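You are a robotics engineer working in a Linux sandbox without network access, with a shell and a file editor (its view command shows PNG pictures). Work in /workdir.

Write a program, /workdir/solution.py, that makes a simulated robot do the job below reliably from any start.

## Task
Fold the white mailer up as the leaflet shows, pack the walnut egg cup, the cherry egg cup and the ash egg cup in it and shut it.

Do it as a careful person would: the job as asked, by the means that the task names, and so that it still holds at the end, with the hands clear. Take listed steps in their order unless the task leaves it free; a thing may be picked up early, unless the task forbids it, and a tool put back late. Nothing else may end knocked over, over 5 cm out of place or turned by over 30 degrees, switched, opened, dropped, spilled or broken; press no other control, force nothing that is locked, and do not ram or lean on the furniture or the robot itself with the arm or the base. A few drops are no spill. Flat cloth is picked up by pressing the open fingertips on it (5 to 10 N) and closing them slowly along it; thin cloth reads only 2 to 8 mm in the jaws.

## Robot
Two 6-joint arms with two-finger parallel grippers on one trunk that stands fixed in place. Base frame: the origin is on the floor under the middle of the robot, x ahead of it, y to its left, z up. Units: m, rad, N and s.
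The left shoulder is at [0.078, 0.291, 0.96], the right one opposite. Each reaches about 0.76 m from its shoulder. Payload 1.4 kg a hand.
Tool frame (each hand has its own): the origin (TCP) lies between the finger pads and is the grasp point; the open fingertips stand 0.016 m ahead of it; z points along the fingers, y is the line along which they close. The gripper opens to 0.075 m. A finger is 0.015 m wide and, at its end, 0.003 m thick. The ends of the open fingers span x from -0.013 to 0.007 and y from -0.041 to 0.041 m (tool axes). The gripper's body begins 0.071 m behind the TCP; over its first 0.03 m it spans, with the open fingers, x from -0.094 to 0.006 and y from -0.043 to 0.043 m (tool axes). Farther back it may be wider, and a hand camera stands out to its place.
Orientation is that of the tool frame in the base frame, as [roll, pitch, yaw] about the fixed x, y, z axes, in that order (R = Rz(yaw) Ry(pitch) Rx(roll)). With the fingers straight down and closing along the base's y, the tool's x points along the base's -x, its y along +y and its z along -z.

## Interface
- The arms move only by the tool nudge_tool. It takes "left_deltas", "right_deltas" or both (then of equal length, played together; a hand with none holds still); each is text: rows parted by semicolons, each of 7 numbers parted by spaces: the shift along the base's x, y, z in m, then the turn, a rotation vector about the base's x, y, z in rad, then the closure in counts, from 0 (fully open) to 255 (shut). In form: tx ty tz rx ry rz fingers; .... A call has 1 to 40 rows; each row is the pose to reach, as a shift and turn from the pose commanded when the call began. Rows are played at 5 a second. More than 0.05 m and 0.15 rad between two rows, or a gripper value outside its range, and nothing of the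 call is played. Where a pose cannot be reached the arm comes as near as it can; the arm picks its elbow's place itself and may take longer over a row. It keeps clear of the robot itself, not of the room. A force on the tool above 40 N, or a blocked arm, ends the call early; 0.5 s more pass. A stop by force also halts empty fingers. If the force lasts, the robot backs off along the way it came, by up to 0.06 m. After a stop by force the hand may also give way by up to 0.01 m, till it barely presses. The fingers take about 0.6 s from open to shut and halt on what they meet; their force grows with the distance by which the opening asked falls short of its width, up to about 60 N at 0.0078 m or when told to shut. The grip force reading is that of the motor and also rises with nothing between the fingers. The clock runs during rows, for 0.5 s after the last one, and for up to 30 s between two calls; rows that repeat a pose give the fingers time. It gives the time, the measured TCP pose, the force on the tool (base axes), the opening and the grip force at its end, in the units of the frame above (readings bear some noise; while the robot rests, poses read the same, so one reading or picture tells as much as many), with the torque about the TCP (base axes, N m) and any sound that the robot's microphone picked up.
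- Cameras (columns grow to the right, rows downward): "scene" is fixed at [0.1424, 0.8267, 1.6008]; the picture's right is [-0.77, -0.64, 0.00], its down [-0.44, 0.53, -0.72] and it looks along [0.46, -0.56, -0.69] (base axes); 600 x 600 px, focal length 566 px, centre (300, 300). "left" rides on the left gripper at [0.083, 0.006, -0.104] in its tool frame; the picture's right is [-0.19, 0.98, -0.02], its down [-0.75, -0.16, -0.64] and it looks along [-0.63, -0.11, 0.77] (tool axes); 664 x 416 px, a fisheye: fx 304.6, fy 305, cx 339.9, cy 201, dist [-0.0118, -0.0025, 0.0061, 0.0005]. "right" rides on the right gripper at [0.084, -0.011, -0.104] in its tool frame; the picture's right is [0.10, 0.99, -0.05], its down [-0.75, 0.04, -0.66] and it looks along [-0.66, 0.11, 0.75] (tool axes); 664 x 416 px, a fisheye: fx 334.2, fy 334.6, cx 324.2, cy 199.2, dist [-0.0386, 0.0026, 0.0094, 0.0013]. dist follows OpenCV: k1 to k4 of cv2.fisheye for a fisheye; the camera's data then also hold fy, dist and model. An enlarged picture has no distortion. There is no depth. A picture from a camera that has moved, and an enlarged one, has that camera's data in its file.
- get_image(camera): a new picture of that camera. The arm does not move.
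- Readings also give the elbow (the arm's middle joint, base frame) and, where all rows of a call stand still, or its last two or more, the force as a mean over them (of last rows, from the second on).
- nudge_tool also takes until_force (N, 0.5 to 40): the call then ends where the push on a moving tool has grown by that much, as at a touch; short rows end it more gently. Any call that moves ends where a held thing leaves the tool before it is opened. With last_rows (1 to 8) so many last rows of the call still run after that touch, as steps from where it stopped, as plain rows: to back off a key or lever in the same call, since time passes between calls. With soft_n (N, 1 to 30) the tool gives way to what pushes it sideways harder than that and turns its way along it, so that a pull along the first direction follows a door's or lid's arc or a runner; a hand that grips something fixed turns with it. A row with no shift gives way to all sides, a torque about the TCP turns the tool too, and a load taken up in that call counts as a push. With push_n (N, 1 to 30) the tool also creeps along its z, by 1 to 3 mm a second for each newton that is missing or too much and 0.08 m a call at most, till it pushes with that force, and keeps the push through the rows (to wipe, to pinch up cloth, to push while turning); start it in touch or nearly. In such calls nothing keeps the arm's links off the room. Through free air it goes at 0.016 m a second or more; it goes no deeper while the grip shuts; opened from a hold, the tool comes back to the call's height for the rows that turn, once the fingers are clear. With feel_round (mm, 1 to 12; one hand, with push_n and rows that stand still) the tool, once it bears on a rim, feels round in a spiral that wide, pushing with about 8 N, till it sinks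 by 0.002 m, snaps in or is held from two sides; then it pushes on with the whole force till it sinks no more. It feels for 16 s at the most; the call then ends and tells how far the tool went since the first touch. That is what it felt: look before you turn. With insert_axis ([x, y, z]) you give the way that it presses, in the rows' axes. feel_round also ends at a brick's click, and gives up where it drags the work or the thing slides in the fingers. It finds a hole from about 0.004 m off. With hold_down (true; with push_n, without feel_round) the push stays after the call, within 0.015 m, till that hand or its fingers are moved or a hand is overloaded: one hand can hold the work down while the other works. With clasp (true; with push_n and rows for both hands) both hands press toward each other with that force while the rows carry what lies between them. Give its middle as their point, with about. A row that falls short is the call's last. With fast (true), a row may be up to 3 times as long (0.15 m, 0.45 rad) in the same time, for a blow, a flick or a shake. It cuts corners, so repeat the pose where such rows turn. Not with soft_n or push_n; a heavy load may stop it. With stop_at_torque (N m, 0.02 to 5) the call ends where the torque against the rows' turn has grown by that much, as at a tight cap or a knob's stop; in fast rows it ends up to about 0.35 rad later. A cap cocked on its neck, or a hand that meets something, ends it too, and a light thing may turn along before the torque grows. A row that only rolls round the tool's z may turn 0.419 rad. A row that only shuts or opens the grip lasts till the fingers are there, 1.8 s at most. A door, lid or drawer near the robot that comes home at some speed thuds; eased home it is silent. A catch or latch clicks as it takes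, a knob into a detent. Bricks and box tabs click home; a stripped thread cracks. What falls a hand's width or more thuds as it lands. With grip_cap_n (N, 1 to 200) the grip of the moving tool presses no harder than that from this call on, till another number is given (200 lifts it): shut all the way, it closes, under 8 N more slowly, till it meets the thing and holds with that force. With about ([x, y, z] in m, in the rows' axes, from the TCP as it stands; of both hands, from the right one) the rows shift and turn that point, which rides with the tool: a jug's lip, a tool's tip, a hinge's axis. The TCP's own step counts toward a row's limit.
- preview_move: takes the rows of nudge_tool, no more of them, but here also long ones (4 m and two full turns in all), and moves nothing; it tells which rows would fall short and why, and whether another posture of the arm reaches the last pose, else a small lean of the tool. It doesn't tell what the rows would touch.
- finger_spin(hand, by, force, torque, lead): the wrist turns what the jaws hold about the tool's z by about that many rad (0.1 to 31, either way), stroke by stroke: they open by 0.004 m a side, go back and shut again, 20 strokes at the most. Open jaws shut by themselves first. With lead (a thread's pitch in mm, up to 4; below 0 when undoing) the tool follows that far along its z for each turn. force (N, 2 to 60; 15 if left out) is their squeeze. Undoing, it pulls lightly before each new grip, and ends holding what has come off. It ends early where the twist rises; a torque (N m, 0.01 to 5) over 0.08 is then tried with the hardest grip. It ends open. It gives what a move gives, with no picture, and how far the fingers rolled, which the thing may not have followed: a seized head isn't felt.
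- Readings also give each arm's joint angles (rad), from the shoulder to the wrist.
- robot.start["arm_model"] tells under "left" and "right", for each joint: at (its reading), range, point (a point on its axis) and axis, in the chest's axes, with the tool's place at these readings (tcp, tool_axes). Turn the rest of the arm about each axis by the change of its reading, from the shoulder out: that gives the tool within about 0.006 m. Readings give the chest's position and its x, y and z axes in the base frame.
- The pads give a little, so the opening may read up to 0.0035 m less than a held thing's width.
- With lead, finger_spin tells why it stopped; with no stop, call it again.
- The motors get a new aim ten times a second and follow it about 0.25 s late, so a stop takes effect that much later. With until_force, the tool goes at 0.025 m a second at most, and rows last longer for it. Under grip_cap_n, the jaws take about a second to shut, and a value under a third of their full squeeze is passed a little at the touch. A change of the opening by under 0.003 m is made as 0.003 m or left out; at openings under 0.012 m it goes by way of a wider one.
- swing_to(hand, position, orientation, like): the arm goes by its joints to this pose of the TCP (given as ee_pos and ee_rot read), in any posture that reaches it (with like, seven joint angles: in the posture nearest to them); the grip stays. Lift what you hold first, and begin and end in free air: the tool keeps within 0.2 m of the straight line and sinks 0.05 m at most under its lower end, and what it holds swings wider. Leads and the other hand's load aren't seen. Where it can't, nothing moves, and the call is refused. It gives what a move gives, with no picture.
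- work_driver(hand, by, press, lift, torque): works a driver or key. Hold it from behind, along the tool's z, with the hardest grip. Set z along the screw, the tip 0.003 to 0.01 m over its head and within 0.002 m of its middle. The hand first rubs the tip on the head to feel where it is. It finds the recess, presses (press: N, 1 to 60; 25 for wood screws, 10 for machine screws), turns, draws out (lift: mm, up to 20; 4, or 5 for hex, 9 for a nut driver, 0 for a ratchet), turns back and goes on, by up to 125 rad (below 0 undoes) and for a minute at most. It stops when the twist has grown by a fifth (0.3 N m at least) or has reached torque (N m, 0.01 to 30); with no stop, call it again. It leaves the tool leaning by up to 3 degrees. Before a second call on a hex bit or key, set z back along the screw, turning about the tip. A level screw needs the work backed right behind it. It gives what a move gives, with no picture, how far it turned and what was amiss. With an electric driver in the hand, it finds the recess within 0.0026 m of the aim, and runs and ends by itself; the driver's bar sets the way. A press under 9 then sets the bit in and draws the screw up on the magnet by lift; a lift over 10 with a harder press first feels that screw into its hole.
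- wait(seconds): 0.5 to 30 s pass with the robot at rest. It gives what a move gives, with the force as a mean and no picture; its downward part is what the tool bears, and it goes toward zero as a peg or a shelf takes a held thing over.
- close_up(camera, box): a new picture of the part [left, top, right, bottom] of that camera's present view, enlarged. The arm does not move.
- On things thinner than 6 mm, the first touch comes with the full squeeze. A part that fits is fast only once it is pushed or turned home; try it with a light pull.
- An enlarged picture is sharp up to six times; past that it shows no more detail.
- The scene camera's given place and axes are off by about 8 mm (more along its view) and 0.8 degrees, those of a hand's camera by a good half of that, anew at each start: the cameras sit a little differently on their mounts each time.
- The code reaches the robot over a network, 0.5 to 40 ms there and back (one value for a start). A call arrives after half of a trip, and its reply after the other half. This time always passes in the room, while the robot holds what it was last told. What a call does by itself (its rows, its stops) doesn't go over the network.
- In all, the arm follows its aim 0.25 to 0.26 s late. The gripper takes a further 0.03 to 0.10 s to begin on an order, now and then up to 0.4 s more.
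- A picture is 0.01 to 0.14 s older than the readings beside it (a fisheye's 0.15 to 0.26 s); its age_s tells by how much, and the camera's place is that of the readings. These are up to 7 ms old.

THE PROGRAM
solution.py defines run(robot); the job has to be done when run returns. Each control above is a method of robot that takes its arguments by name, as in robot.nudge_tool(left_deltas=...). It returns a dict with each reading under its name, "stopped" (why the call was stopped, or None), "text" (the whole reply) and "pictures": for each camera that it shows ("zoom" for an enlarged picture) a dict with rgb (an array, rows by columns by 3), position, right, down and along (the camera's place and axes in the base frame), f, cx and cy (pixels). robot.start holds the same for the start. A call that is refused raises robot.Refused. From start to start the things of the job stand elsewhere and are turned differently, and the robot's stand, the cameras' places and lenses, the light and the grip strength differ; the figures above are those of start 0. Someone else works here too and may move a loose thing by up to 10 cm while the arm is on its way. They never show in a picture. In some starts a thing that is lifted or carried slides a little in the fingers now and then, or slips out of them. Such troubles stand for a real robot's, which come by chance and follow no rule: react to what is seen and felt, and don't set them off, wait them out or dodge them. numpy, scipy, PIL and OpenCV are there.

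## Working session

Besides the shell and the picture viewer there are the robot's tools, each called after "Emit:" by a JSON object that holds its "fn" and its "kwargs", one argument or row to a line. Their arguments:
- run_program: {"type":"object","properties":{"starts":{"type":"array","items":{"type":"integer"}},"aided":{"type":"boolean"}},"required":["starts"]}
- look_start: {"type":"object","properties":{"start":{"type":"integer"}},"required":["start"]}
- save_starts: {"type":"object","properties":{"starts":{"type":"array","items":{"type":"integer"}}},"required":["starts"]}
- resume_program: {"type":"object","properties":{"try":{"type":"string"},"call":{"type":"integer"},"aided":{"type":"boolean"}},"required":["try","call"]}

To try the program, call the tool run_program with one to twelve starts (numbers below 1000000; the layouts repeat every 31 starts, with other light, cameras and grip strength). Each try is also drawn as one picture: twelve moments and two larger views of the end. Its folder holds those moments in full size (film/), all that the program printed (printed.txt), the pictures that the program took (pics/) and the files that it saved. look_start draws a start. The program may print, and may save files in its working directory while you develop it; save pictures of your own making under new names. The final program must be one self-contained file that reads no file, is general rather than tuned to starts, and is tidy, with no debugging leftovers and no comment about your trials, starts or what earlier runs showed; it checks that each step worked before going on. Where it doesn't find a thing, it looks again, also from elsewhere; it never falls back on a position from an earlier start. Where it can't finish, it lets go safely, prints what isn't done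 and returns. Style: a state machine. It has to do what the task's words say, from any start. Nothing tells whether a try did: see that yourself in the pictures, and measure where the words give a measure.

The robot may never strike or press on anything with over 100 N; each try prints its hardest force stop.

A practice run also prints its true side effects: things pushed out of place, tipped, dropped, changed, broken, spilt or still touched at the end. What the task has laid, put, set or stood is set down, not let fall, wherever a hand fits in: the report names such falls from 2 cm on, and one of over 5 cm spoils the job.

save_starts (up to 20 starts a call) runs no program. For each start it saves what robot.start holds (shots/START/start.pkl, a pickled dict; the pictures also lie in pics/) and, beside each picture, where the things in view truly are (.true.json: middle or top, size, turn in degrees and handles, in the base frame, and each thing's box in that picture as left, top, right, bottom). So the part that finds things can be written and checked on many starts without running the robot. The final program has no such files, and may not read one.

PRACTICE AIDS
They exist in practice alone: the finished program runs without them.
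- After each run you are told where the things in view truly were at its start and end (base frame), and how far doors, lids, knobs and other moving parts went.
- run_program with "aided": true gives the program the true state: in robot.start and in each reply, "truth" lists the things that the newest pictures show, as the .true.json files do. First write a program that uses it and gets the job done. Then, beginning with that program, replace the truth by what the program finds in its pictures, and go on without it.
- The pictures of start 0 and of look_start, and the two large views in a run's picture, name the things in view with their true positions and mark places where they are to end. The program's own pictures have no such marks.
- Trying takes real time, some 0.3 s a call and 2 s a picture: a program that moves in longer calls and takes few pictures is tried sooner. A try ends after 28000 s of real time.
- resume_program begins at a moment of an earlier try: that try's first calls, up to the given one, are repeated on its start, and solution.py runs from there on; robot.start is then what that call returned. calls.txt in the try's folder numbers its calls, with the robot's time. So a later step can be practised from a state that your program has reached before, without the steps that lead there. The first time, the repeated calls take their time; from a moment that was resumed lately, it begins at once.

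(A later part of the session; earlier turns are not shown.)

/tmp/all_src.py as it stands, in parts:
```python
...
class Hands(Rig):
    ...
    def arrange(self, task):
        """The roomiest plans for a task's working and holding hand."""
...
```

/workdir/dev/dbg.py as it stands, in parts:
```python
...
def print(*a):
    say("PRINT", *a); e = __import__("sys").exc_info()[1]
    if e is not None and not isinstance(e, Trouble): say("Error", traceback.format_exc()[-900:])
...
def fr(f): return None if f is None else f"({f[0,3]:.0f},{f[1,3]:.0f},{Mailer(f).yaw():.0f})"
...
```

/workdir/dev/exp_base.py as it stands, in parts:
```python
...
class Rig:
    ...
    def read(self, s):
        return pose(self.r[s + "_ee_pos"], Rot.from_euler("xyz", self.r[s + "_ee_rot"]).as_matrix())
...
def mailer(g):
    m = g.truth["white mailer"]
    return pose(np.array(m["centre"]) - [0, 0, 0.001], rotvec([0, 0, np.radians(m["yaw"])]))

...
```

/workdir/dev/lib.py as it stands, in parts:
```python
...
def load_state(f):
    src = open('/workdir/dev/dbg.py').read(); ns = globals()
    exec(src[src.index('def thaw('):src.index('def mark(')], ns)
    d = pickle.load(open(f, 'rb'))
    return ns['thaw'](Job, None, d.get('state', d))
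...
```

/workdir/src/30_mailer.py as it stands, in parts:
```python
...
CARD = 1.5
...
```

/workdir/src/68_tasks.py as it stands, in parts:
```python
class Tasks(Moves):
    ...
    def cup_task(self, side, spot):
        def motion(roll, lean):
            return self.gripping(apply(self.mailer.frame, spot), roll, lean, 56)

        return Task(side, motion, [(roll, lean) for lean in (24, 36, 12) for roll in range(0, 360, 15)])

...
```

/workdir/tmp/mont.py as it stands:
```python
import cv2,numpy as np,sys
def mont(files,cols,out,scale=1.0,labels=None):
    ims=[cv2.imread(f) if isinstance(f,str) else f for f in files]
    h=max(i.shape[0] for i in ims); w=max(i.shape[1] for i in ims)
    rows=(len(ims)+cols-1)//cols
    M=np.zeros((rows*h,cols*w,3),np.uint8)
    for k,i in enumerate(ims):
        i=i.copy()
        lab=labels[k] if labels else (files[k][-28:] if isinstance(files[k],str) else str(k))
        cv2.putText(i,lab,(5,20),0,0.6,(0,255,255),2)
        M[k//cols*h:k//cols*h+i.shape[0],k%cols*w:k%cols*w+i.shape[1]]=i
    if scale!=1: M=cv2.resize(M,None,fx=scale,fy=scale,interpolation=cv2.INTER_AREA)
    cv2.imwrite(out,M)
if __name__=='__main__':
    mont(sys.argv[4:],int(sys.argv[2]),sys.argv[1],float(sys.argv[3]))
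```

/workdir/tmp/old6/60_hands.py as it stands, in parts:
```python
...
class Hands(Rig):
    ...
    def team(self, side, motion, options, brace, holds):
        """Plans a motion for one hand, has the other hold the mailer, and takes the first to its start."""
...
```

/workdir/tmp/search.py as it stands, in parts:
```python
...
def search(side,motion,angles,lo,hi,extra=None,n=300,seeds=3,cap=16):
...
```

```bash
cd /workdir && cat > tmp/cupstat.py <<'EOF'
import glob,re,numpy as np
for d in sorted(glob.glob('runs/07[023]_start*')+glob.glob('runs/08[2-9]_start*')+glob.glob('runs/09*_start*')):
    L=open(d+'/out.txt',errors='replace').read().split('\n')
    i=next((k for k,l in enumerate(L) if 'MARK shut' in l),None)
    if i is None: continue
    c=[l for l in L[:i] if ' true ' in l][-1]
    cups=[np.array(x.split(),float) for x in re.findall(r'\[([-\d ]+)\]',c.split(' true ')[1])]
    j=max(k for k,l in enumerate(L[:i]) if ' true ' in l)
    b=next(l for l in L[j:] if 'box=' in l); m=re.search(r'box=\[([-\d ]+)\],(-?\d+)',b); p=np.array(m[1].split(),float); a=np.radians(float(m[2]))
    R=np.array([[np.cos(a),np.sin(a)],[-np.sin(a),np.cos(a)]])
    rel=sorted((R@(x-p)[:2]).round().astype(int).tolist() for x in cups)
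    e=next((k for k,l in enumerate(L) if k>i and ('MARK' in l or 'astray' in l)),len(L))
    w={n:[x for l in L[:e] for x in re.findall(r' %s=(-?\d+)'%n,l)][-1:] for n in ('lw','rw')}
    print(d[5:],rel,w['lw'],w['rw'],[re.search(r'astray (\d+)',l)[1] for l in L if 'astray' in l][:3], sum('MARK shut' in l for l in L), 'OK' if any('is folded' in l for l in L) else 'FAIL')
EOF
python3 tmp/cupstat.py; sed -n 1,75p src/30_mailer.py; grep -n "def holds" -A8 src/30_mailer.py; grep -n "CUP_" src/45_bench.py | head -5
```

```text
070_start1 [[-44, -7], [6, 12], [54, -12]] ['87'] ['91'] [] 1 OK
070_start10 [[-46, -5], [1, 14], [60, -11]] ['89'] ['90'] [] 1 OK
070_start13 [[-53, -5], [-2, 8], [54, -6]] ['93'] ['91'] [] 1 OK
070_start3 [[-50, -8], [0, 14], [55, -11]] ['89'] ['86'] [] 1 OK
070_start5 [[-53, -6], [3, 11], [52, -8]] ['89'] ['91'] [] 1 OK
070_start6 [[-47, -7], [1, 10], [54, -8]] ['94'] ['93'] [] 1 OK
070_start8 [[-45, -13], [0, 7], [48, -7]] ['92'] ['86'] [] 1 OK
072_start15 [[-50, -9], [1, 17], [50, -3]] ['88'] ['88'] [] 1 OK
072_start33 [[-47, -7], [2, 15], [51, -12]] ['88'] ['85'] [] 1 OK
072_start35 [[-48, -4], [-1, 13], [52, -8]] ['91'] ['91'] [] 1 OK
072_start36 [[-47, -4], [1, 10], [53, -10]] ['91'] ['93'] [] 1 OK
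072_start38 [[-46, -5], [1, 10], [54, -6]] ['94'] ['87'] [] 1 OK
072_start41 [[-49, -5], [5, 4], [53, -7]] ['93'] ['86'] [] 1 OK
072_start42 [[-55, -7], [-3, 11], [54, -4]] ['92'] ['93'] [] 1 OK
072_start45 [[-46, -7], [-1, 9], [52, -6]] ['88'] ['89'] [] 1 OK
072_start46 [[-52, -7], [0, 15], [44, -1]] ['87'] ['88'] [] 1 OK
072_start9 [[-44, -11], [1, 13], [43, -9]] ['90'] ['88'] [] 1 OK
073_start63 [[-43, -7], [2, 12], [52, -7]] ['89'] ['87'] [] 1 OK
073_start64 [[-43, -7], [-1, 9], [51, -9]] ['91'] ['92'] [] 1 OK
073_start65 [[-46, -12], [4, 15], [54, -9]] ['89'] ['90'] [] 1 OK
073_start66 [[-50, -4], [0, 14], [52, -8]] ['89'] ['91'] [] 1 OK
073_start70 [[-52, -5], [1, 20], [48, -11]] ['88'] ['91'] [] 1 OK
073_start71 [[-49, -10], [-1, 13], [48, -7]] ['92'] ['89'] [] 1 OK
073_start73 [[-40, -8], [-2, 8], [46, -2]] ['91'] ['82'] [] 2 OK
073_start75 [[-53, -2], [-1, 9], [53, -7]] ['91'] ['90'] [] 2 FAIL
082_start100 [[-45, -4], [5, 13], [52, -4]] ['94'] ['87'] ['4', '10', '11'] 1 OK
082_start101 [[-50, -2], [0, 15], [47, -5]] ['94'] ['95'] ['1', '6', '7'] 1 OK
082_start105 [[-51, -5], [4, 17], [49, -6]] ['93'] ['95'] ['2', '5', '7'] 1 OK
082_start106 [[-60, -10], [-7, 7], [60, -6]] ['95'] ['96'] ['3', '7', '33'] 1 FAIL
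082_start107 [[-53, -4], [-1, 12], [58, -5]] ['94'] ['95'] ['4', '9', '8'] 1 OK
082_start93 [[-48, -8], [-1, 11], [52, -9]] ['95'] ['98'] ['4', '8', '9'] 1 OK
082_start94 [[-50, -9], [-1, 9], [52, -12]] ['92'] ['92'] ['5', '10', '7'] 1 OK
082_start95 [[-51, -6], [0, 11], [53, -5]] ['95'] ['95'] ['5', '8', '8'] 1 OK
082_start96 [[-46, -5], [6, 17], [44, -6]] ['97'] ['96'] ['3', '7', '7'] 1 OK
082_start97 [[-50, -6], [6, 15], [50, -8]] ['96'] ['96'] ['3', '7', '7'] 1 OK
082_start98 [[-45, -6], [3, 13], [51, -8]] ['96'] ['94'] ['2', '7', '5'] 1 OK
082_start99 [[-53, -9], [-8, 8], [55, -9]] ['96'] ['95'] ['3', '7', '7'] 1 OK
# ---------------------------------------------------------------- the mailer's cut
# Mailer frame: origin on the table under the floor's middle, x to the right, y toward the lid, z up.

CARD = 1.5
HALF_WIDTH, HALF_DEPTH, WALL = 90.7, 58.6, 53.5


def arc(centre, radius, start, end):
    return [(centre[0] + radius * np.cos(a), centre[1] + radius * np.sin(a))
            for a in np.radians(np.linspace(start, end, 5))]


def mirrored(half):
    return half + [(-x, y) for x, y in half[::-1]]


class Panel:
    """A stiff piece of the blank, hinged on its parent at a crease through `at`; `out` points away from it."""

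    def __init__(self, parent, at, out, outline):
        self.parent = parent
        self.at, self.out = np.array([*at, CARD / 2]), np.array([*out, 0.0])
        self.axis = np.cross(self.out, Z)
        self.outline = np.array(outline, float)


def cut_panels():
    w, d, top = HALF_WIDTH, HALF_DEPTH, HALF_DEPTH + WALL
    notch = arc((0, -112.6), 10.8, 0, 80)
    panels = {
        "floor": Panel(None, (0, 0), (1, 0), mirrored([(w, -d), (w, d)])),
        "front": Panel("floor", (0, -d), (0, -1), mirrored([(88.4, -d), (88.4, -112.6)] + notch)),
        "back": Panel("floor", (0, d), (0, 1), mirrored([(88.4, d), (88.4, top)])),
        "lid": Panel("back", (0, top), (0, 1), mirrored([(82.4, top), (82.4, 225.8)])),
        "tuck": Panel("lid", (0, 225.8), (0, 1), mirrored([(79, 225.8)] + arc((57, 253), 22, 0, 90))),
    }
    ear = np.array([(88.4, 60.7), (139, 60.7), (143, 64.7), (143, 94.8), (118, 108.6), (88.4, 111)])
    inner = [(149.5, 56.2), (202.3, 53.3), (202.3, -53.3), (149.5, -56.2)]
    wing = [(82.4, 114), (92.5, 116.5), (103.6, 124.2), (110.4, 131.7), (128.6, 162.3), (128.6, 206), (82.4, 222)]
    for side, s in SIGN.items():
        for name, parent, at, outline in (
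                ("front ear", "front", (88.4, -85), ear * (1, -1)),
                ("back ear", "back", (88.4, 85), ear),
                ("outer", "floor", (w, 0), [(w, -59), (144.9, -59), (144.9, 59), (w, 59)]),
                ("top", side + " outer", (144.9, 0), [(144.9, -56), (149.5, -56), (149.5, 56), (144.9, 56)]),
                ("inner", side + " top", (149.5, 0), inner),
                ("wing", "lid", (82.4, 170), wing)):
            panels[f"{side} {name}"] = Panel(parent, (s * at[0], at[1]), (s, 0), np.array(outline) * (s, 1))
    return panels


PANELS = cut_panels()
NAMES = list(PANELS)
SLOTS = [np.array([(84.5, 18.5), (88, 18.5), (88, 43.2), (84.5, 43.2)]) * (a, b) for a in (-1, 1) for b in (-1, 1)]
MAP_SCALE, MAP_ORIGIN, MAP_SIZE = 4, np.array([220, 130]), 1760


def panel_map():
    """The flat blank as a picture of panel numbers (-1: no card)."""
    picture = np.full((MAP_SIZE, MAP_SIZE), -1, np.int16)
    for number, outline in [*enumerate(p.outline for p in PANELS.values()), *((-1, slot) for slot in SLOTS)]:
        cv2.fillPoly(picture, [np.round((outline + MAP_ORIGIN) * MAP_SCALE).astype(np.int32)], number)
    return picture


PANEL_MAP = panel_map()
PANEL_DISTANCE = np.array([ndimage.distance_transform_edt(PANEL_MAP[::MAP_SCALE, ::MAP_SCALE] != number)
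                           for number in range(len(NAMES))], np.float32)
BLANK_DISTANCE = PANEL_DISTANCE.min(0)


def panel_at(points):
    cell = np.clip((points[..., :2] + MAP_ORIGIN) * MAP_SCALE + 0.5, 0, MAP_SIZE - 1).astype(int)
    return PANEL_MAP[cell[..., 1], cell[..., 0]]

151:    def holds(self, foot):
152-        """Whether a cup stands inside, clear of where the lid's flaps come down."""
153-        return (np.abs(apply(invert(self.frame), foot)[:2] - (0, 12)) < (58, 34)).all()
154-
155-    def lies(self, name):
156-        return name == "floor" or self.angles[name] < 8 and self.lies(PANELS[name].parent)
157-
158-
159-def cast(placed, eye, rays):
3:CUP_HEIGHT, CUP_GRIP, PAD = 43.0, 33.0, np.array([-6.0, 0, 0])
4:CUP_BALLS = np.array([[0, 0, 16, 19], [0, 0, 36, 23]])
99:    points = level(np.mgrid[low[0]:high[0]:cell, low[1]:high[1]:cell].transpose(1, 2, 0), bench.height + CUP_HEIGHT)
118:    return sorted(((score[i, j], points[i, j] - CUP_HEIGHT * Z) for i, j in peaks), key=lambda cup: -cup[0])
```

```bash
cd /workdir && cat dev/lib.py | head -60; cat src/50_rig.py
```

```text
"""offline access to the modules in src/"""
import sys, json, pickle, glob, os, re
open('/tmp/all_src.py', 'w').write("".join(open(_f).read() for _f in sorted(glob.glob('/workdir/src/*.py'))))
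exec(compile(open('/tmp/all_src.py').read(), '/tmp/all_src.py', 'exec'))
np.set_printoptions(precision=2, suppress=True, linewidth=200)
def picture(f):
    f = f.replace('.png', '')
    c = json.load(open(f + '.json'))
    c['rgb'] = cv2.imread(f + '.png')[:, :, ::-1].copy()
    return c
def reading(r, s): return pose(np.array(r[s + '_ee_pos']) * 1000, Rotation.from_euler('xyz', r[s + '_ee_rot']).as_matrix())
def draw(view, mailer, scale=1, reach=3):
    im = cv2.resize(view.rgb[:, :, ::-1].astype(np.uint8), None, fx=scale, fy=scale, interpolation=cv2.INTER_CUBIC)
    o = Outline(view, mailer)
    if len(o.index):
        d, w = o.measure(reach)
        for p, dd, ww in zip(o.pixel, d, w):
            cv2.circle(im, tuple(np.round(((p + .5) * scale - .5) * 8).astype(int)), 8, (0, 200, 0) if ww > .5 and abs(dd) < 1.5 else (0, 0, 255), -1, cv2.LINE_AA, 3)
    return im
def grid(ims, cols, out='/workdir/tmp/m.png'):
    h = max(i.shape[0] for i in ims); w = max(i.shape[1] for i in ims)
    rows = -(-len(ims) // cols)
    m = np.zeros((rows * h, cols * w, 3), np.uint8)
    for k, i in enumerate(ims):
        m[k // cols * h:k // cols * h + i.shape[0], k % cols * w:k % cols * w + i.shape[1]] = i
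    cv2.imwrite(out, m)
def load_state(f):
    src = open('/workdir/dev/dbg.py').read(); ns = globals()
    exec(src[src.index('def thaw('):src.index('def mark(')], ns)
    d = pickle.load(open(f, 'rb'))
    return ns['thaw'](Job, None, d.get('state', d))
LONG = {"front": "front wall", "back": "back wall", "lid": "lid", "tuck": "tuck flap"}
for _s in SIDES: LONG.update({_s + " front ear": _s + " front ear", _s + " back ear": _s + " back ear", _s + " outer": _s + " outer wall", _s + " top": _s + " wall top", _s + " inner": _s + " inner wall", _s + " wing": _s + " lid wing"})
def short(n): return n if " " not in n else "".join(w[0] for w in n.split())
def unpack(d):
    v = View.__new__(View); v.__dict__.update(d); v.rgb = v.rgb.astype(np.float32)
    v.soft = cv2.GaussianBlur(v.rgb, (0, 0), 0.6); v.pale = cv2.GaussianBlur(0.7 * v.rgb[..., 2] + 0.3 * v.rgb[..., 1], (0, 0), 0.6); return v
def case(f):
    d = pickle.load(open(f, 'rb')); g = load_state(f)
    true = {n: d['truth'][LONG[n]]['now'] for n in NAMES[1:] if LONG[n] in d['truth'] and d['age'][LONG[n]] <= 1}
    return g, d['camera'], unpack(d['view']), true, d['truth'].get('white mailer')
def label(im, t): cv2.putText(im, t, (4, 14), 0, 0.5, (0, 255, 255), 1, cv2.LINE_AA); return im
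_src = open('/workdir/dev/dbg.py').read(); exec(_src[_src.index('def why('):_src.index('def snap(')]); exec(_src[_src.index('def fr(f)'):_src.index('def _spy(cls')])
def last_state(d): return load_state(max(glob.glob(d + '/state_*.pkl'), key=os.path.getmtime))
# ---------------------------------------------------------------- the robot

class Trouble(Exception):
    """A step did not work out."""


Way = namedtuple("Way", "pose gap force pace", defaults=(0.0, (0, 0, 0), 8.0))
TOUCHED = (3, 1.5), (12, 6), (45, 12)


class Belief:
    """A Kalman filter over the arms' errors, the scene camera's error and the mailer's place (x, y, z, yaw)."""
    PARTS = {"left": slice(0, 54), "right": slice(54, 108), "scene": slice(108, 114), "mailer": slice(114, 118)}
    PASSING = np.array([0.004, 0.002, 0.002, 0.004, 0.004, 0.004])

    def __init__(self):
        def twists(shift, angle):
            return [shift] * 3 + [angle] * 3
        arm = [0.044] * 6 + list(self.PASSING) + twists(5.5, 0.011) + twists(1.1, 0.005) * 5 + twists(1.5, 0.006)
        self.mean = np.zeros(118)
        self.cover = np.diag(np.square(arm * 2 + twists(18, 0.014) + [60, 60, 60, 0.06]))

    def __getitem__(self, part):
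        return self.mean[self.PARTS[part]]

    def frame(self):
        return pose(self["mailer"][:3], rotvec(Z * self["mailer"][3]))

    def put(self, frame):
        self["mailer"][:] = [*frame[:3, 3], np.arctan2(frame[1, 0], frame[0, 0])]

    def loosen(self, shift, degrees):
        part = self.PARTS["mailer"]
        self.cover[part, part] += np.diag([shift, shift, 0, np.radians(degrees)]) ** 2

    def travelled(self, side, distance):
        """An arm's passing errors are forgotten as its joints move."""
        index = self.PARTS[side].start + np.arange(6, 12)
        kept = np.exp(-distance / 0.3)
        self.mean[index] *= kept
        self.cover[index] *= kept
        self.cover[:, index] *= kept
        self.cover[index, index] += (1 - kept ** 2) * self.PASSING ** 2

    def expect(self, camera, sensitivity, pivot, held=False):
        """How the state moves a camera against the mailer, and the spread of that motion."""
        model = np.zeros((6, len(self.mean)))
        model[:, self.PARTS[camera]] = sensitivity
        model[:, self.PARTS["mailer"]] = -lever(np.eye(3), self["mailer"][:3], pivot)[:, [0, 1, 2, 5]]
        rocking = lever(np.eye(3), self["mailer"][:3], pivot) * [0.5, 0.5, 0.5, 0.004, 0.004, 0.002]
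        rocking[:, 2:5] *= 4 if held else 1
        return model, model @ self.cover @ model.T + rocking @ rocking.T

    def update(self, model, spread, step, cover):
        gain = self.cover @ model.T @ np.linalg.inv(spread)
        self.mean += gain @ step
        self.cover -= gain @ (spread - cover) @ gain.T
        self.cover = (self.cover + self.cover.T) / 2


class Arm:
    """One arm's readings, its last command and its calibrated kinematics."""
    STIFFNESS = np.array([80, 80, 80, 10, 10, 10]) * 1000.0
    FRICTION = np.array([0.0025, 0.0055, 0.004, 0.0035, 0.004, 0.004])

    def __init__(self, start, side):
        self.side = side
        self.nominal = self.chain = Chain(start, side)
        self.take(start)
        self.mount = invert(self.read) @ View(start["pictures"][side]).given
        self.sent, self.aim, self.seen_at = self.read, self.q, self.q
        self.sag, self.drag, self.push = np.zeros(6), np.zeros(6), np.zeros(3)
        self.gap, self.lost, self.laden = OPEN, False, False

    def take(self, reply):
        turned = Rotation.from_euler("xyz", reply[self.side + "_ee_rot"]).as_matrix()
        self.read = pose(np.array(reply[self.side + "_ee_pos"]) * 1000, turned)
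        self.joints = list(reply[self.side + "_joint angles"])
        self.q = np.array(self.joints)[Chain.JOINTS]
        self.opening = reply[self.side + "_opening"] * 1000
        self.force = np.array(reply[self.side + "_contact_force"])

    def lose_track(self, pushing):
        """A call was cut short: the command is guessed from where the arm stands."""
        self.aim, self.push, self.lost = self.q, self.push * pushing, True
        self.sent = self.nominal.forward(self.q + self.give(self.q, self.push))[0]

    def tool(self):
        return self.chain.forward(self.q)[0]

    def aimed(self):
        return self.chain.forward(self.aim)[0]

    def astray(self):
        return np.linalg.norm(apply(self.tool(), TIP) - apply(self.aimed(), TIP))

    def balls(self, q=None, gap=None):
        """Balls that cover the arm and a cup in its jaws."""
        q, gap = (self.q, self.opening) if q is None else (q, gap)
        balls = self.chain.balls(q, gap)
        return np.vstack([balls, CUP_BALLS + [*apply(self.chain.forward(q)[0], PAD) - CUP_GRIP * Z, 0]]) if self.laden else balls

    def give(self, q, push):
        """How far the soft joints yield while the fingertips push with a force."""
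        tool, jacobian, _ = self.chain.forward(q)
        return jacobian.T @ np.r_[push, np.cross(tool[:3, :3] @ TIP, push)] / self.STIFFNESS

    def rows(self, ways, each=0):
        """Joint angles, gap and fingertip force, five times a second, on straight lines through the ways."""
        rows, q, last, gap, push = [], self.aim, self.aimed(), self.gap, self.push
        for way in ways:
            step, more = difference(way.pose, last), np.array(way.force) - push
            size = np.linalg.norm(step[:3]) + 3 * np.linalg.norm(more)
            count = each or int(np.ceil(max(size / way.pace, np.linalg.norm(step[3:]) / min(0.1, way.pace / 70), 1)))
            for k in range(1, count + 1):
                q, miss = self.chain.inverse(moved(last, step * k / count), q)
                if miss > 6:
                    raise Trouble(f"the {self.side} arm can't reach")
                rows.append((q, way.gap, push + more * k / count))
            rows += rows[-1:] * (4 if gap and not way.gap else 0)
            last, gap, push = way.pose, way.gap, np.array(way.force, float)
        return rows

    def order(self, rows):
        """The rows as text, allowing for the joints' give, friction and sag."""
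        lines, origin, last = [], self.sent, self.sent
        for q, self.gap, self.push in rows:
            load = self.give(q, self.push)
            self.drag = np.clip(self.drag + (q - self.aim) / 2, -self.FRICTION, self.FRICTION)
            self.aim = q
            step = difference(self.nominal.forward(np.clip(q + load + self.drag + self.sag, *self.chain.limits.T))[0], last)
            last = moved(last, step / max(1, np.linalg.norm(step[:3]) / 49, np.linalg.norm(step[3:]) / 0.145))
            step = difference(last, origin) * [0.001, 0.001, 0.001, 1, 1, 1]
            lines.append(" ".join(f"{v:.5f}" for v in step) + f" {int(round(255 * (1 - self.gap / OPEN)))}")
        self.sent = last
        return ";".join(lines)


class Rig:
    """Moves the arms, takes pictures and keeps track of the mailer."""

    def __init__(self, robot):
        self.robot = robot
        self.arms = {side: Arm(robot.start, side) for side in SIDES}
        self.belief = Belief()
        self.mailer = None
        self.doubt, self.rivals = dict.fromkeys(NAMES[1:], 0.3), []
        self.bench, self.cups, self.packed, self.album = None, [], [], []
        self.heard = ""
        self.first_pictures = robot.start["pictures"]
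        self.random = np.random.default_rng(1)
        self.holding, self.seated = {}, set()
        self.caution = 45.0

    def play(self, rows, **options):
        """Plays rows for one or both arms; tells whether they all ran. Card that slides out of the jaws doesn't end them."""
        count, first = max(map(len, rows.values())), 0
        while first < count:
            orders = {side + "_deltas": self.arms[side].order((part + part[-1:] * count)[first:min(first + 40, count)])
                      for side, part in rows.items()}
            reply = self.note(self.robot.nudge_tool(**orders, **options))
            for side in rows:
                if reply["stopped"] or side + " hand out of reach" in reply["text"]:
                    self.arms[side].lose_track(pushing=not reply["stopped"])
            slid = re.search(r"row (\d+).*held thing left", reply["text"])
            if slid and not any(arm.laden for arm in self.arms.values()):
                first += int(slid[1])
            elif reply["stopped"] or "hand out of reach" in reply["text"]:
                return False
            else:
                first += 40
        return True

    def note(self, reply):
        self.heard += reply["text"]
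        for arm in self.arms.values():
            arm.take(reply)
        return reply

    def wait(self, seconds):
        self.note(self.robot.wait(seconds=seconds))

    def regain_track(self, side):
        """In free air: commands an absolute pose, so that the arm's command is known again."""
        arm = self.arms[side]
        try:
            self.note(self.robot.swing_to(hand=side, position=list(arm.sent[:3, 3] / 1000), like=arm.joints,
                                          orientation=list(Rotation.from_matrix(arm.sent[:3, :3]).as_euler("xyz"))))
            arm.lost = False
        except self.robot.Refused:
            pass

    def move(self, side, *ways, **options):
        return self.play({side: self.arms[side].rows(ways)}, **options)

    def settle(self, side, within=2.2):
        """In free air: learns the arm's sag until it rests where it is aimed."""
        arm = self.arms[side]
        for _ in range(2):
            if arm.astray() < within:
                break
            arm.sag = np.clip(arm.sag + 0.8 * (arm.aim - arm.q), -0.04, 0.04)
            self.play({side: [(arm.aim, arm.gap, arm.push)]})

    def view(self, camera, picture=None):
        """A new picture, with the camera put where it is believed to be."""
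        view = View(picture or self.robot.get_image(camera=camera)["pictures"][camera])
        if camera == "scene":
            where = moved(view.given, self.belief["scene"])
        else:
            arm = self.arms[camera]
            self.belief.travelled(camera, np.linalg.norm(arm.q - arm.seen_at))
            arm.seen_at = arm.q
            self.recalibrate()
            where = arm.tool() @ arm.mount
        view.put(where, np.vstack([self.cup_balls()] + [arm.balls() + [0, 0, 0, 0.6 * self.caution * (side != camera)]
                                                        for side, arm in self.arms.items()]))
        return view

    def recalibrate(self):
        for side, arm in self.arms.items():
            arm.chain = arm.nominal.adjusted(self.belief[side].reshape(9, 6))

    def fit(self, camera, view, slides=((0, 0), (12, 6), (45, 12))):
        """Finds the mailer in a view and learns from it; gives the fit, or None. It may have slid as slides say."""
        if camera == "scene":
            pivot, sensitivity = view.camera[:3, 3], np.eye(6)
        else:
            arm = self.arms[camera]
            pivot, sensitivity = arm.tool()[:3, 3], arm.chain.sensitivity(arm.q)
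        tries = []
        self.expect(self.locked(), LOCKED)
        for slide, rival in itertools.product(slides, [{}] + self.rivals):
            belief = copy.deepcopy(self.belief)
            belief.loosen(*slide)
            model, spread = belief.expect(camera, sensitivity, pivot, bool(self.holding))
            fit = Fit(copy.copy(view), self.mailer.folded(rival), pivot, spread, self.doubt)
            if fit.solve():
                belief.update(model, spread, fit.step, fit.cover[:6, :6])
                tries.append((fit.evidence - 1.5 * slide[1], fit, belief, slide))
            if rival == ([{}] + self.rivals)[-1] and any(entry[1].found.mean() > 0.84 for entry in tries):
                break
        if not tries:
            return None
        _, fit, self.belief, slide = max(tries, key=lambda entry: entry[0])
        self.recalibrate()
        view.camera = self.belief.frame() @ invert(fit.mailer.frame) @ fit.view.camera
        self.mailer = Mailer(self.belief.frame(), fit.mailer.angles)
        if self.caution:
            self.album = self.album * (slide[0] < 20) + [(view, invert(self.mailer.frame) @ view.camera)]
        else:
            self.bench.height = self.mailer.frame[2, 3]
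        self.doubt = dict(zip(NAMES[1:], np.maximum(np.degrees(np.sqrt(np.diag(fit.cover)[6:])), 0.3)))
        return fit

    def look(self, camera):
        return self.fit(camera, self.view(camera))

    def locked(self):
        """The creases that finished side walls hold fast."""
        angles = {"front": 90.0, "back": 90.0} if len(self.seated) == 2 else {}
        for side in self.seated:
            angles |= side_wall(side) | {side + " front ear": 90.0, side + " back ear": 90.0}
        return angles

    def loose(self, name):
        return not (self.mailer.lies(name) or name in self.locked() or self.mailer.angles["lid"] > 80)

    def locate(self, camera):
        """Looks where the mailer is now that it has been touched."""
        self.doubt = {name: np.hypot(doubt, 1.5 if self.loose(name) else 0.2) for name, doubt in self.doubt.items()}
        view = self.view(camera, self.enlarged() if camera == "scene" else None)
        return self.fit(camera, view, TOUCHED)

    def enlarged(self):
        """The part of the scene camera's picture that should show the mailer."""
        view, middle = View(self.first_pictures["scene"]), apply(self.mailer.frame, [0, 50, 30])
        view.camera = moved(view.given, self.belief["scene"])
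        half = view.focal[0] * 290 / np.linalg.norm(middle - view.camera[:3, 3])
        centre = np.clip(view.project(middle), half, len(view.rgb) - half)
        return self.robot.close_up(camera="scene", box=[int(v) for v in (*(centre - half), *(centre + half))])["pictures"]["zoom"]

    def expect(self, angles, doubt):
        self.mailer = self.mailer.folded(angles)
        self.doubt.update(dict.fromkeys(angles, doubt))

    def intend(self, angles, doubt):
        """Notes how the next motion should leave some creases; that it leaves them alone is a rival guess."""
        self.rivals = [{name: self.mailer.angles[name] for name in angles} | rival for rival in self.rivals or [{}]]
        self.expect(angles, doubt)

    def rests_at(self, frame, shift, degrees):
        """The mailer has been moved along the table to about this frame."""
        self.belief.put(pose([*frame[:2, 3], self.mailer.frame[2, 3]], frame[:3, :3]))
        self.belief.loosen(shift, degrees)
        self.mailer = Mailer(self.belief.frame(), self.mailer.angles)

    def elbow_room(self, balls):
        """How far an arm stays from the robot's platform."""
        return (np.linalg.norm(np.maximum(balls[:, [0, 2]] - PLATFORM, 0), axis=1) - balls[:, 3]).min()

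    def room(self, balls):
        """How far an arm stays from the table, the robot's platform and the things around."""
        body = balls[balls[:, 3] > 9]
        gap = (body[:, 2] - body[:, 3]).min() - self.mailer.frame[2, 3]
        return min(gap, self.elbow_room(balls), self.bench.gap(balls) - self.caution, ball_gap(balls, self.cup_balls()))

    def cup_balls(self):
        """Balls round the cups; none once all are safe in the mailer."""
        feet = self.cups + [apply(self.mailer.frame, foot) for foot in self.packed if len(self.packed) < 3]
        return np.reshape([CUP_BALLS + [*foot, 0] for foot in feet], (-1, 4))

    def route(self, side, goal, gap):
        """Rows through free air to the joint angles goal."""
        arm = self.arms[side]
        other = self.arms[OTHER[side]].balls()

        def clearance(q):
            balls = arm.balls(q, max(gap, arm.gap, arm.opening))
            return min(self.room(balls), (balls[:, 2] - balls[:, 3]).min() - self.mailer.frame[2, 3] - 5,
                       ball_gap(balls, other) - 8, self.mailer.gap(balls))

        def line(a, b):
            count = int(np.ceil(max(np.abs(b - a) @ [17, 15, 13, 9, 7, 5] / 1.4, np.abs(b - a).max() / 0.1, 1)))
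            return [a + (b - a) * (k + 1) / count for k in range(count)]

        @functools.cache
        def lifted(end, height, outward):
            q = (arm.aim, goal)[end]
            tool = arm.chain.forward(q)[0]
            back = np.interp(tool[0, 3], [250, 550], [0, 0.6]) * max(height, outward)
            return arm.chain.inverse(shifted(tool, [-back, -SIGN[side] * outward, height]), q, 0.05)[0]

        def free(path, least):
            """Whether a path keeps clear by least; near its ends it need not be much clearer than they are."""
            stops = [arm.aim, *path]
            steps = [*range(3, len(path), 4), *np.arange(0.5, len(path), 0.5)]
            return all(clearance((stops[int(k)] + stops[int(k + 0.5)]) / 2)
                       > min(least, first + 2 * (k - 1), last + 2 * (len(path) - k - 1)) for k in steps)

        first, last = clearance(arm.aim) - 2, clearance(goal) - 2
        if arm.laden:
            with contextlib.suppress(Trouble):
                rows = arm.rows([Way(arm.chain.forward(goal)[0], gap, pace=22)])
                if free([row[0] for row in rows], min(22, first, last)):
                    return rows
        detours = sorted(itertools.product((0, 50, 110, 180), (0, 80, 180), repeat=2), key=sum)
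        for least, (a, b, c, d) in itertools.product((22, 9, min(first - 3, last - 3, 2)), detours):
            stops = [arm.aim, lifted(0, a, b), lifted(1, c, d), goal]
            path = [q for p, n in zip(stops, stops[1:]) if n is goal or np.abs(n - p).max() > 1e-3 for q in line(p, n)]
            if free(path, least):
                return [(q, max(gap, arm.gap * (k < len(path) - 4)), np.zeros(3)) for k, q in enumerate(path)]
        raise Trouble(f"no free way for the {side} arm")

    def travel(self, side, goal, gap):
        for _ in range(2):
            if self.play({side: self.route(side, goal, gap)}):
                if self.arms[side].lost or self.arms[side].astray() > 9:
                    self.regain_track(side)
                return
        raise Trouble(f"the {side} arm was stopped on its way")

    def posture(self, side, tool, margin=0.06):
        """Joint angles for a tool pose, well inside the arm's range, or None."""
        arm = self.arms[side]
        near = arm.nominal.guess(tool)
        if np.abs(near - np.clip(near, *arm.chain.limits.T)).max() > 0.2:
            return None
        q, miss = arm.chain.inverse(tool, near, margin)
        return q if miss < 0.5 and q[2] > 0.62 else None
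```

```bash
cd /workdir && cat > tmp/spots.py <<'EOF'
exec(open('dev/lib.py').read())
sets={'old':[(-50,-6),(0,12),(50,-6)],'A':[(-42,-5),(0,25),(42,-5)],'B':[(0,25),(-42,-5),(42,-5)],'C':[(-43,-5),(0,22),(43,-5)],'D':[(-42,20),(0,-6),(42,20)],'E':[(-42,20),(42,20),(0,-6)]}
for d in sorted(glob.glob('runs/082_start*'))[::2]+['runs/082_start106']:
    L=open(d+'/out.txt').read()
    n=re.search(r'-- pack (\d+)',L)[1]
    g=load_state(f'{d}/state_{n}.pkl'); g.holding={}
    out=[]
    for k,sp in sets.items():
        g.packed=[]; ms=[]
        for s in sp:
            t=g.cup_task('right',np.array([*s,CARD])); team=g.arrange(t)
            ms.append(round(team.margin)); g.packed.append(np.array([*s,0.]))
        out.append(f'{k}{ms}')
    print(d[5:],fr(g.mailer.frame),*out,flush=True)
EOF
OMP_NUM_THREADS=1 python3 tmp/spots.py; sed -n 75,168p src/30_mailer.py
```

```text
082_start100 (410,-1,-62) old[3, 6, -1] A[8, 2, 6] B[15, 5, 6] C[7, 5, 5] D[8, 10, 5] E[8, 7, -99]
082_start105 (471,1,-62) old[3, 9, 2] A[8, 2, 6] B[8, 5, 6] C[8, 5, 6] D[8, 10, 5] E[8, 7, -99]
082_start107 (411,-0,-61) old[3, 5, -1] A[8, 2, 5] B[14, 5, 5] C[7, 5, 5] D[8, 10, 5] E[8, 7, -99]
082_start94 (459,-1,-62) old[3, 9, 2] A[8, 2, 6] B[8, 5, 6] C[8, 5, 6] D[8, 10, 5] E[8, 7, -99]
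082_start96 (455,-6,-62) old[3, 6, -1] A[8, 3, 4] B[15, 5, 4] C[8, 5, 4] D[8, 10, 5] E[8, 7, -99]
082_start98 (421,-2,-62) old[4, 6, -1] A[8, 2, 4] B[15, 5, 4] C[7, 5, 4] D[8, 10, 5] E[8, 7, -99]
082_start106 (397,-0,-63) old[3, 4, -1] A[8, 3, 5] B[15, 5, 5] C[8, 5, 5] D[8, 9, 4] E[8, 7, -99]


def edge_samples():
    """Points along all outlines: panel number, place, outward normal, and whether the card is cut there."""
    rows = []
    for number, outline in [*enumerate(p.outline for p in PANELS.values()), *((0, slot) for slot in SLOTS)]:
        for a, b in zip(outline, np.roll(outline, -1, 0)):
            count = int(np.linalg.norm(b - a) / 3.4)
            out = unit([b[1] - a[1], a[0] - b[0]])
            out *= -1 if panel_at((a + b) / 2 + 0.7 * out) == number else 1
            rows += [(number, *(a + (b - a) * (k + 0.5) / count), CARD / 2, *out, 0) for k in range(count)]
    rows = np.array(rows)
    return rows[:, 0].astype(int), rows[:, 1:4], rows[:, 4:], panel_at(rows[:, 1:4] + 0.7 * rows[:, 4:]) < 0


EDGE_PANEL, EDGE_POINT, EDGE_OUT, EDGE_CUT = edge_samples()


def carried_by(hinge):
    """Which panels move with a crease."""
    def hangs(name):
        return name is not None and (name == hinge or hangs(PANELS[name].parent))
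    return np.array([hangs(name) for name in NAMES])


CARRIED = {name: carried_by(name) for name in NAMES}


def place(placed, panel, points):
    return np.einsum("nij,nj->ni", placed[panel, :3, :3], points) + placed[panel, :3, 3]


def side_wall(side, outer=90.0, top=88.0, inner=92.0):
    return {side + " outer": outer, side + " top": top, side + " inner": inner}


class Mailer:
    """Where the mailer lies and how far each crease is folded (degrees)."""

    def __init__(self, frame, angles=None):
        self.frame, self.placed = frame, None
        self.angles = dict.fromkeys(NAMES[1:], 0.0) | (angles or {})

    def folded(self, angles):
        return Mailer(self.frame, self.angles | angles)

    def rolled(self, side, degrees):
        """The mailer with one side lifted off the table."""
        return Mailer(self.frame @ about(-100.0 * SIGN[side] * X, turn(Y, -SIGN[side] * degrees)), self.angles)

    def yaw(self):
        return np.degrees(np.arctan2(self.frame[1, 0], self.frame[0, 0]))

    def placements(self):
        """For each panel, the transform from the flat blank into the base frame."""
        if self.placed is None:
            placed = {"floor": self.frame}
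            for name in NAMES[1:]:
                panel = PANELS[name]
                placed[name] = placed[panel.parent] @ about(panel.at, turn(panel.axis, self.angles[name]))
            self.placed = np.array(list(placed.values()))
        return self.placed

    def placement(self, name):
        return self.placements()[NAMES.index(name)]

    def gap(self, balls, touching=()):
        """How far balls stay from the card; the fingers may meet the floor and the panels named."""
        placed = self.placements()
        local = (balls[:, :3] - placed[:, None, :3, 3]) @ placed[:, :3, :3]
        cell = np.clip(local[..., :2] + MAP_ORIGIN, 0, len(PANEL_DISTANCE[0]) - 1)
        column, row = np.round(cell).astype(int).transpose(2, 0, 1)
        beside = PANEL_DISTANCE[np.arange(len(NAMES))[:, None], row, column] + np.abs(local[..., :2] + MAP_ORIGIN - cell).max(-1)
        allowed = np.array([name in touching or self.lies(name) for name in NAMES])[:, None] & (balls[:, 3] < FINGER)
        return float(np.where(allowed, 999, np.hypot(beside, local[..., 2]) - balls[:, 3] - 1).min())

    def holds(self, foot):
        """Whether a cup stands inside, clear of where the lid's flaps come down."""
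        return (np.abs(apply(invert(self.frame), foot)[:2] - (0, 12)) < (58, 34)).all()

    def lies(self, name):
        return name == "floor" or self.angles[name] < 8 and self.lies(PANELS[name].parent)


def cast(placed, eye, rays):
    """Distance along each ray to each panel (inf where it misses)."""
    turns, origins = placed[:, :3, :3], placed[:, :3, 3]
    start = np.einsum("pij,pi->pj", turns, eye - origins)[:, None]
    way = rays @ turns
    reach = (CARD / 2 - start[..., 2]) / np.where(np.abs(way[..., 2]) < 1e-6, 1e-6, way[..., 2])
    hit = panel_at(start + reach[..., None] * way) == np.arange(len(placed))[:, None]
    return np.where(hit & (reach > 0), reach, np.inf)
```

```bash
cd /workdir && d=runs/082_start106; sed -n 452,462p $d/calls.txt; python3 tmp/mont.py tmp/m.png 2 0.9 $d/v452l.jpg $d/v458l.jpg $d/v459s.jpg $d/v475l.jpg
```

```text
452 1441.2 s get_image
453 1452.5 s nudge_tool
454 1453.6 s nudge_tool
455 1454.3 s swing_to
456 1455.0 s nudge_tool
457 1455.7 s nudge_tool
458 1455.7 s get_image
459 1457.4 s close_up
460 1460.7 s nudge_tool
461 1469.2 s nudge_tool
462 1470.7 s nudge_tool
```

View /workdir/tmp/m.png

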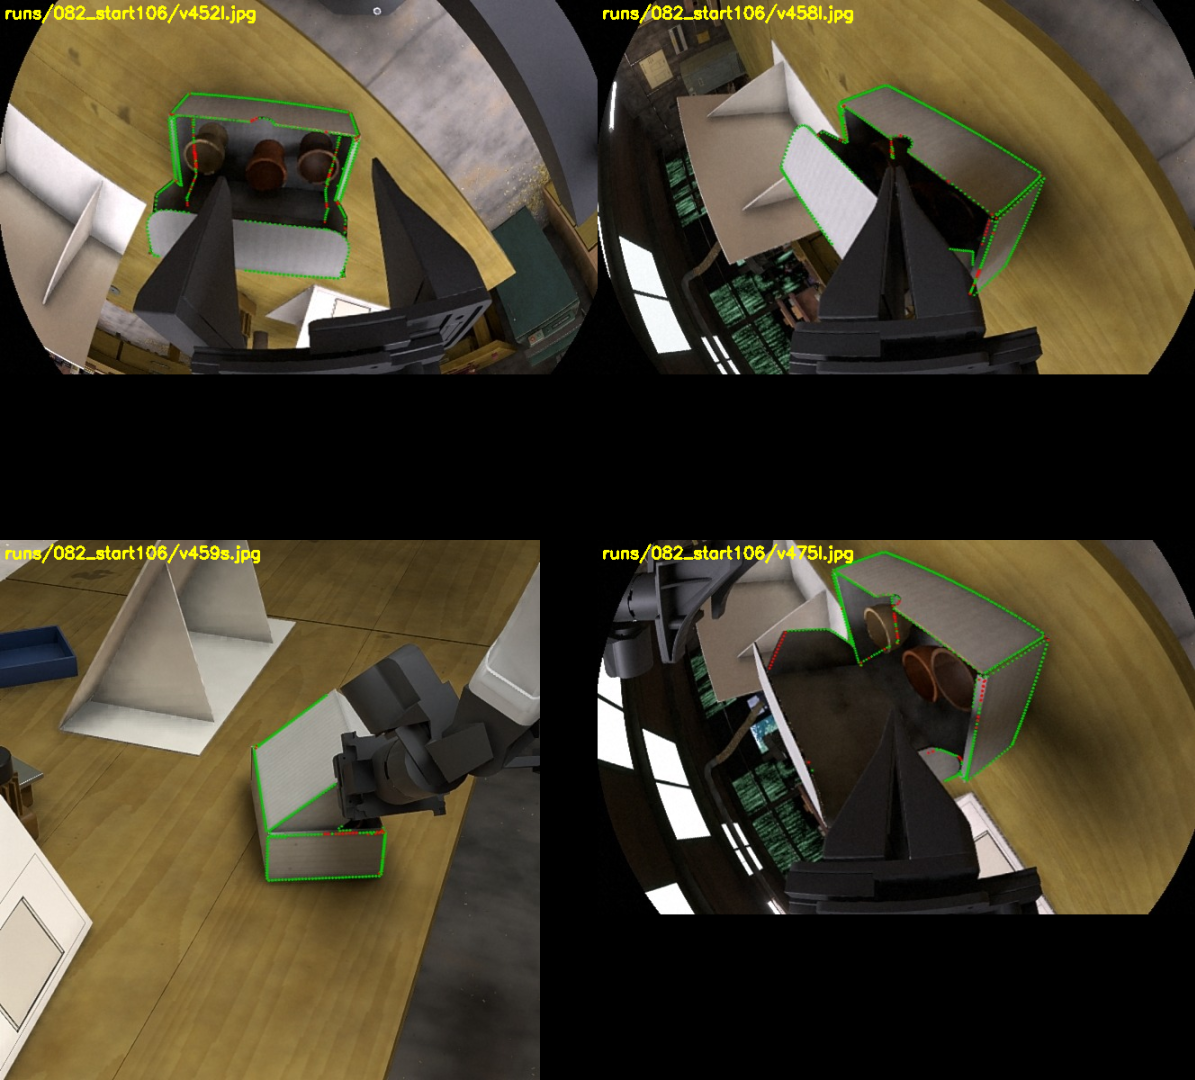

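```bash
cd /workdir && grep -a -B6 -A10 "no egg cup" runs/082_start101/out.txt | cut -c1-200; echo; grep -a -B4 -A5 "PRINT fold" runs/082_start93/out.txt | cut -c1-200; grep -a -l "held thing left" runs/07[023]_*/out.txt runs/082_*/out.txt | wc -l;  grep -a -c "no egg cup" runs/07[023]_*/out.txt | grep -v ":0"
```

```text
[31] look r 0.98x405 0.1s box=[437 277 736],-80,0 est=[436.6 284.9 732.6],-79.8 
[34] look s 0.95x537 0.1s box=[437 277 736],-80,0 est=[436.7 284.8 732.7],-79.8 
   cups 36 [0.84, 0.76, 0.69, 0.39]
  search_cups [[538, -169], [484, 10], [593, -90]] true [ 537 -179  755] [594 -99 755] [485   5 755] edge 358,6.9 6s
=== MARK clear_cups t=0 real=112 call 36
   cups 40 [0.79]
PRINT clear_cups: no egg cup is in the jaws
[44] look s 0.95x537 0.1s box=[437 277 736],-80,0 est=[436.7 284.8 732.6],-79.8 
[47] look r 0.97x483 0.1s box=[437 277 736],-80,0 est=[436.6 287.  732.9],-79.5 
   cups 49 [0.84, 0.34, 0.3, 0.28]
  search_cups [[593, -90], [484, 10], [622, -218]] true [ 626 -226  755] [594 -99 755] [485   5 755] edge 358,6.9 4s
-- clear_cups 49
   cups 52 [0.79, 0.19]
   cups 61 [0.83, 0.22]
  move_cup -> [[557, -399]] true [ 555 -407  755] [594 -99 755] [485   5 755] 18s
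-- clear_cups 61
   cups 65 [0.78]

  carry right (415,170,-110) 18s
[106] look r 0.96x506 0.1s box=[415 176 739],-109,0 est=[416.3 169.2 734.8],-110.1 
[109] look l 0.98x294 0.1s box=[415 176 739],-109,0 est=[414.7 167.6 735.3],-109.9 
[115] look r 0.98x205 0.1s box=[414 176 739],-108,0 est=[418.1 166.1 735.3],-109.5 
PRINT fold_back: no card is in the right jaws
[121] look s 0.97x367 0.1s box=[410 172 739],-109,0 est=[412.5 162.8 734.8],-110.3 
[126] look r 0.94x417 0.1s box=[410 172 739],-109,0 est=[410.8 163.1 735.1],-110.4 
  search_cups [[537, -400], [628, -400], [451, -400]] true [ 548 -382  760] [ 464 -385  760] [ 627 -377  760] edge 366,1.9 0s
-- fold_back 126
[128] look l 0.97x283 0.2s box=[410 172 739],-109,0 est=[410.2 163.2 735.1],-110.3 
--
[312] look r 0.75x462 2.3s box=[480  52 739],-87,0 est=[477.1  41.1 737. ],-88.2 
[319] look r 0.85x516 0.3s box=[484  53 739],-87,0 est=[482.4  39.9 737. ],-88.4  lid=?/3 tuck=?/-1~2 lw=?/94 rw=63/61~3
-- fold_wings 319
[322] look r 0.76x326 1.0s box=[484  53 739],-87,0 est=[488.7  40.4 736.8],-87.7  rw=63/66
PRINT fold_wings: the right arm can't reach
[325] look s 0.95x280 0.8s box=[484  53 739],-87,0 est=[482.9  40.5 736.9],-88.0  lid=?/1 rw=63/63
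[329] look r 0.84x553 0.6s box=[484  53 739],-87,0 est=[482.6  40.7 736.9],-88.3  lid=0/1 lw=95/92
  search_cups [[537, -400], [628, -400], [451, -400]] true [ 548 -382  760] [ 464 -385  760] [ 627 -377  760] edge 366,1.9 0s
-- fold_wings 329
[333] look l 0.77x312 0.9s box=[484  53 739],-87,0 est=[481.1  40.  736.9],-88.4 
40
runs/070_start13/out.txt:1
runs/072_start41/out.txt:1
runs/073_start65/out.txt:1
```

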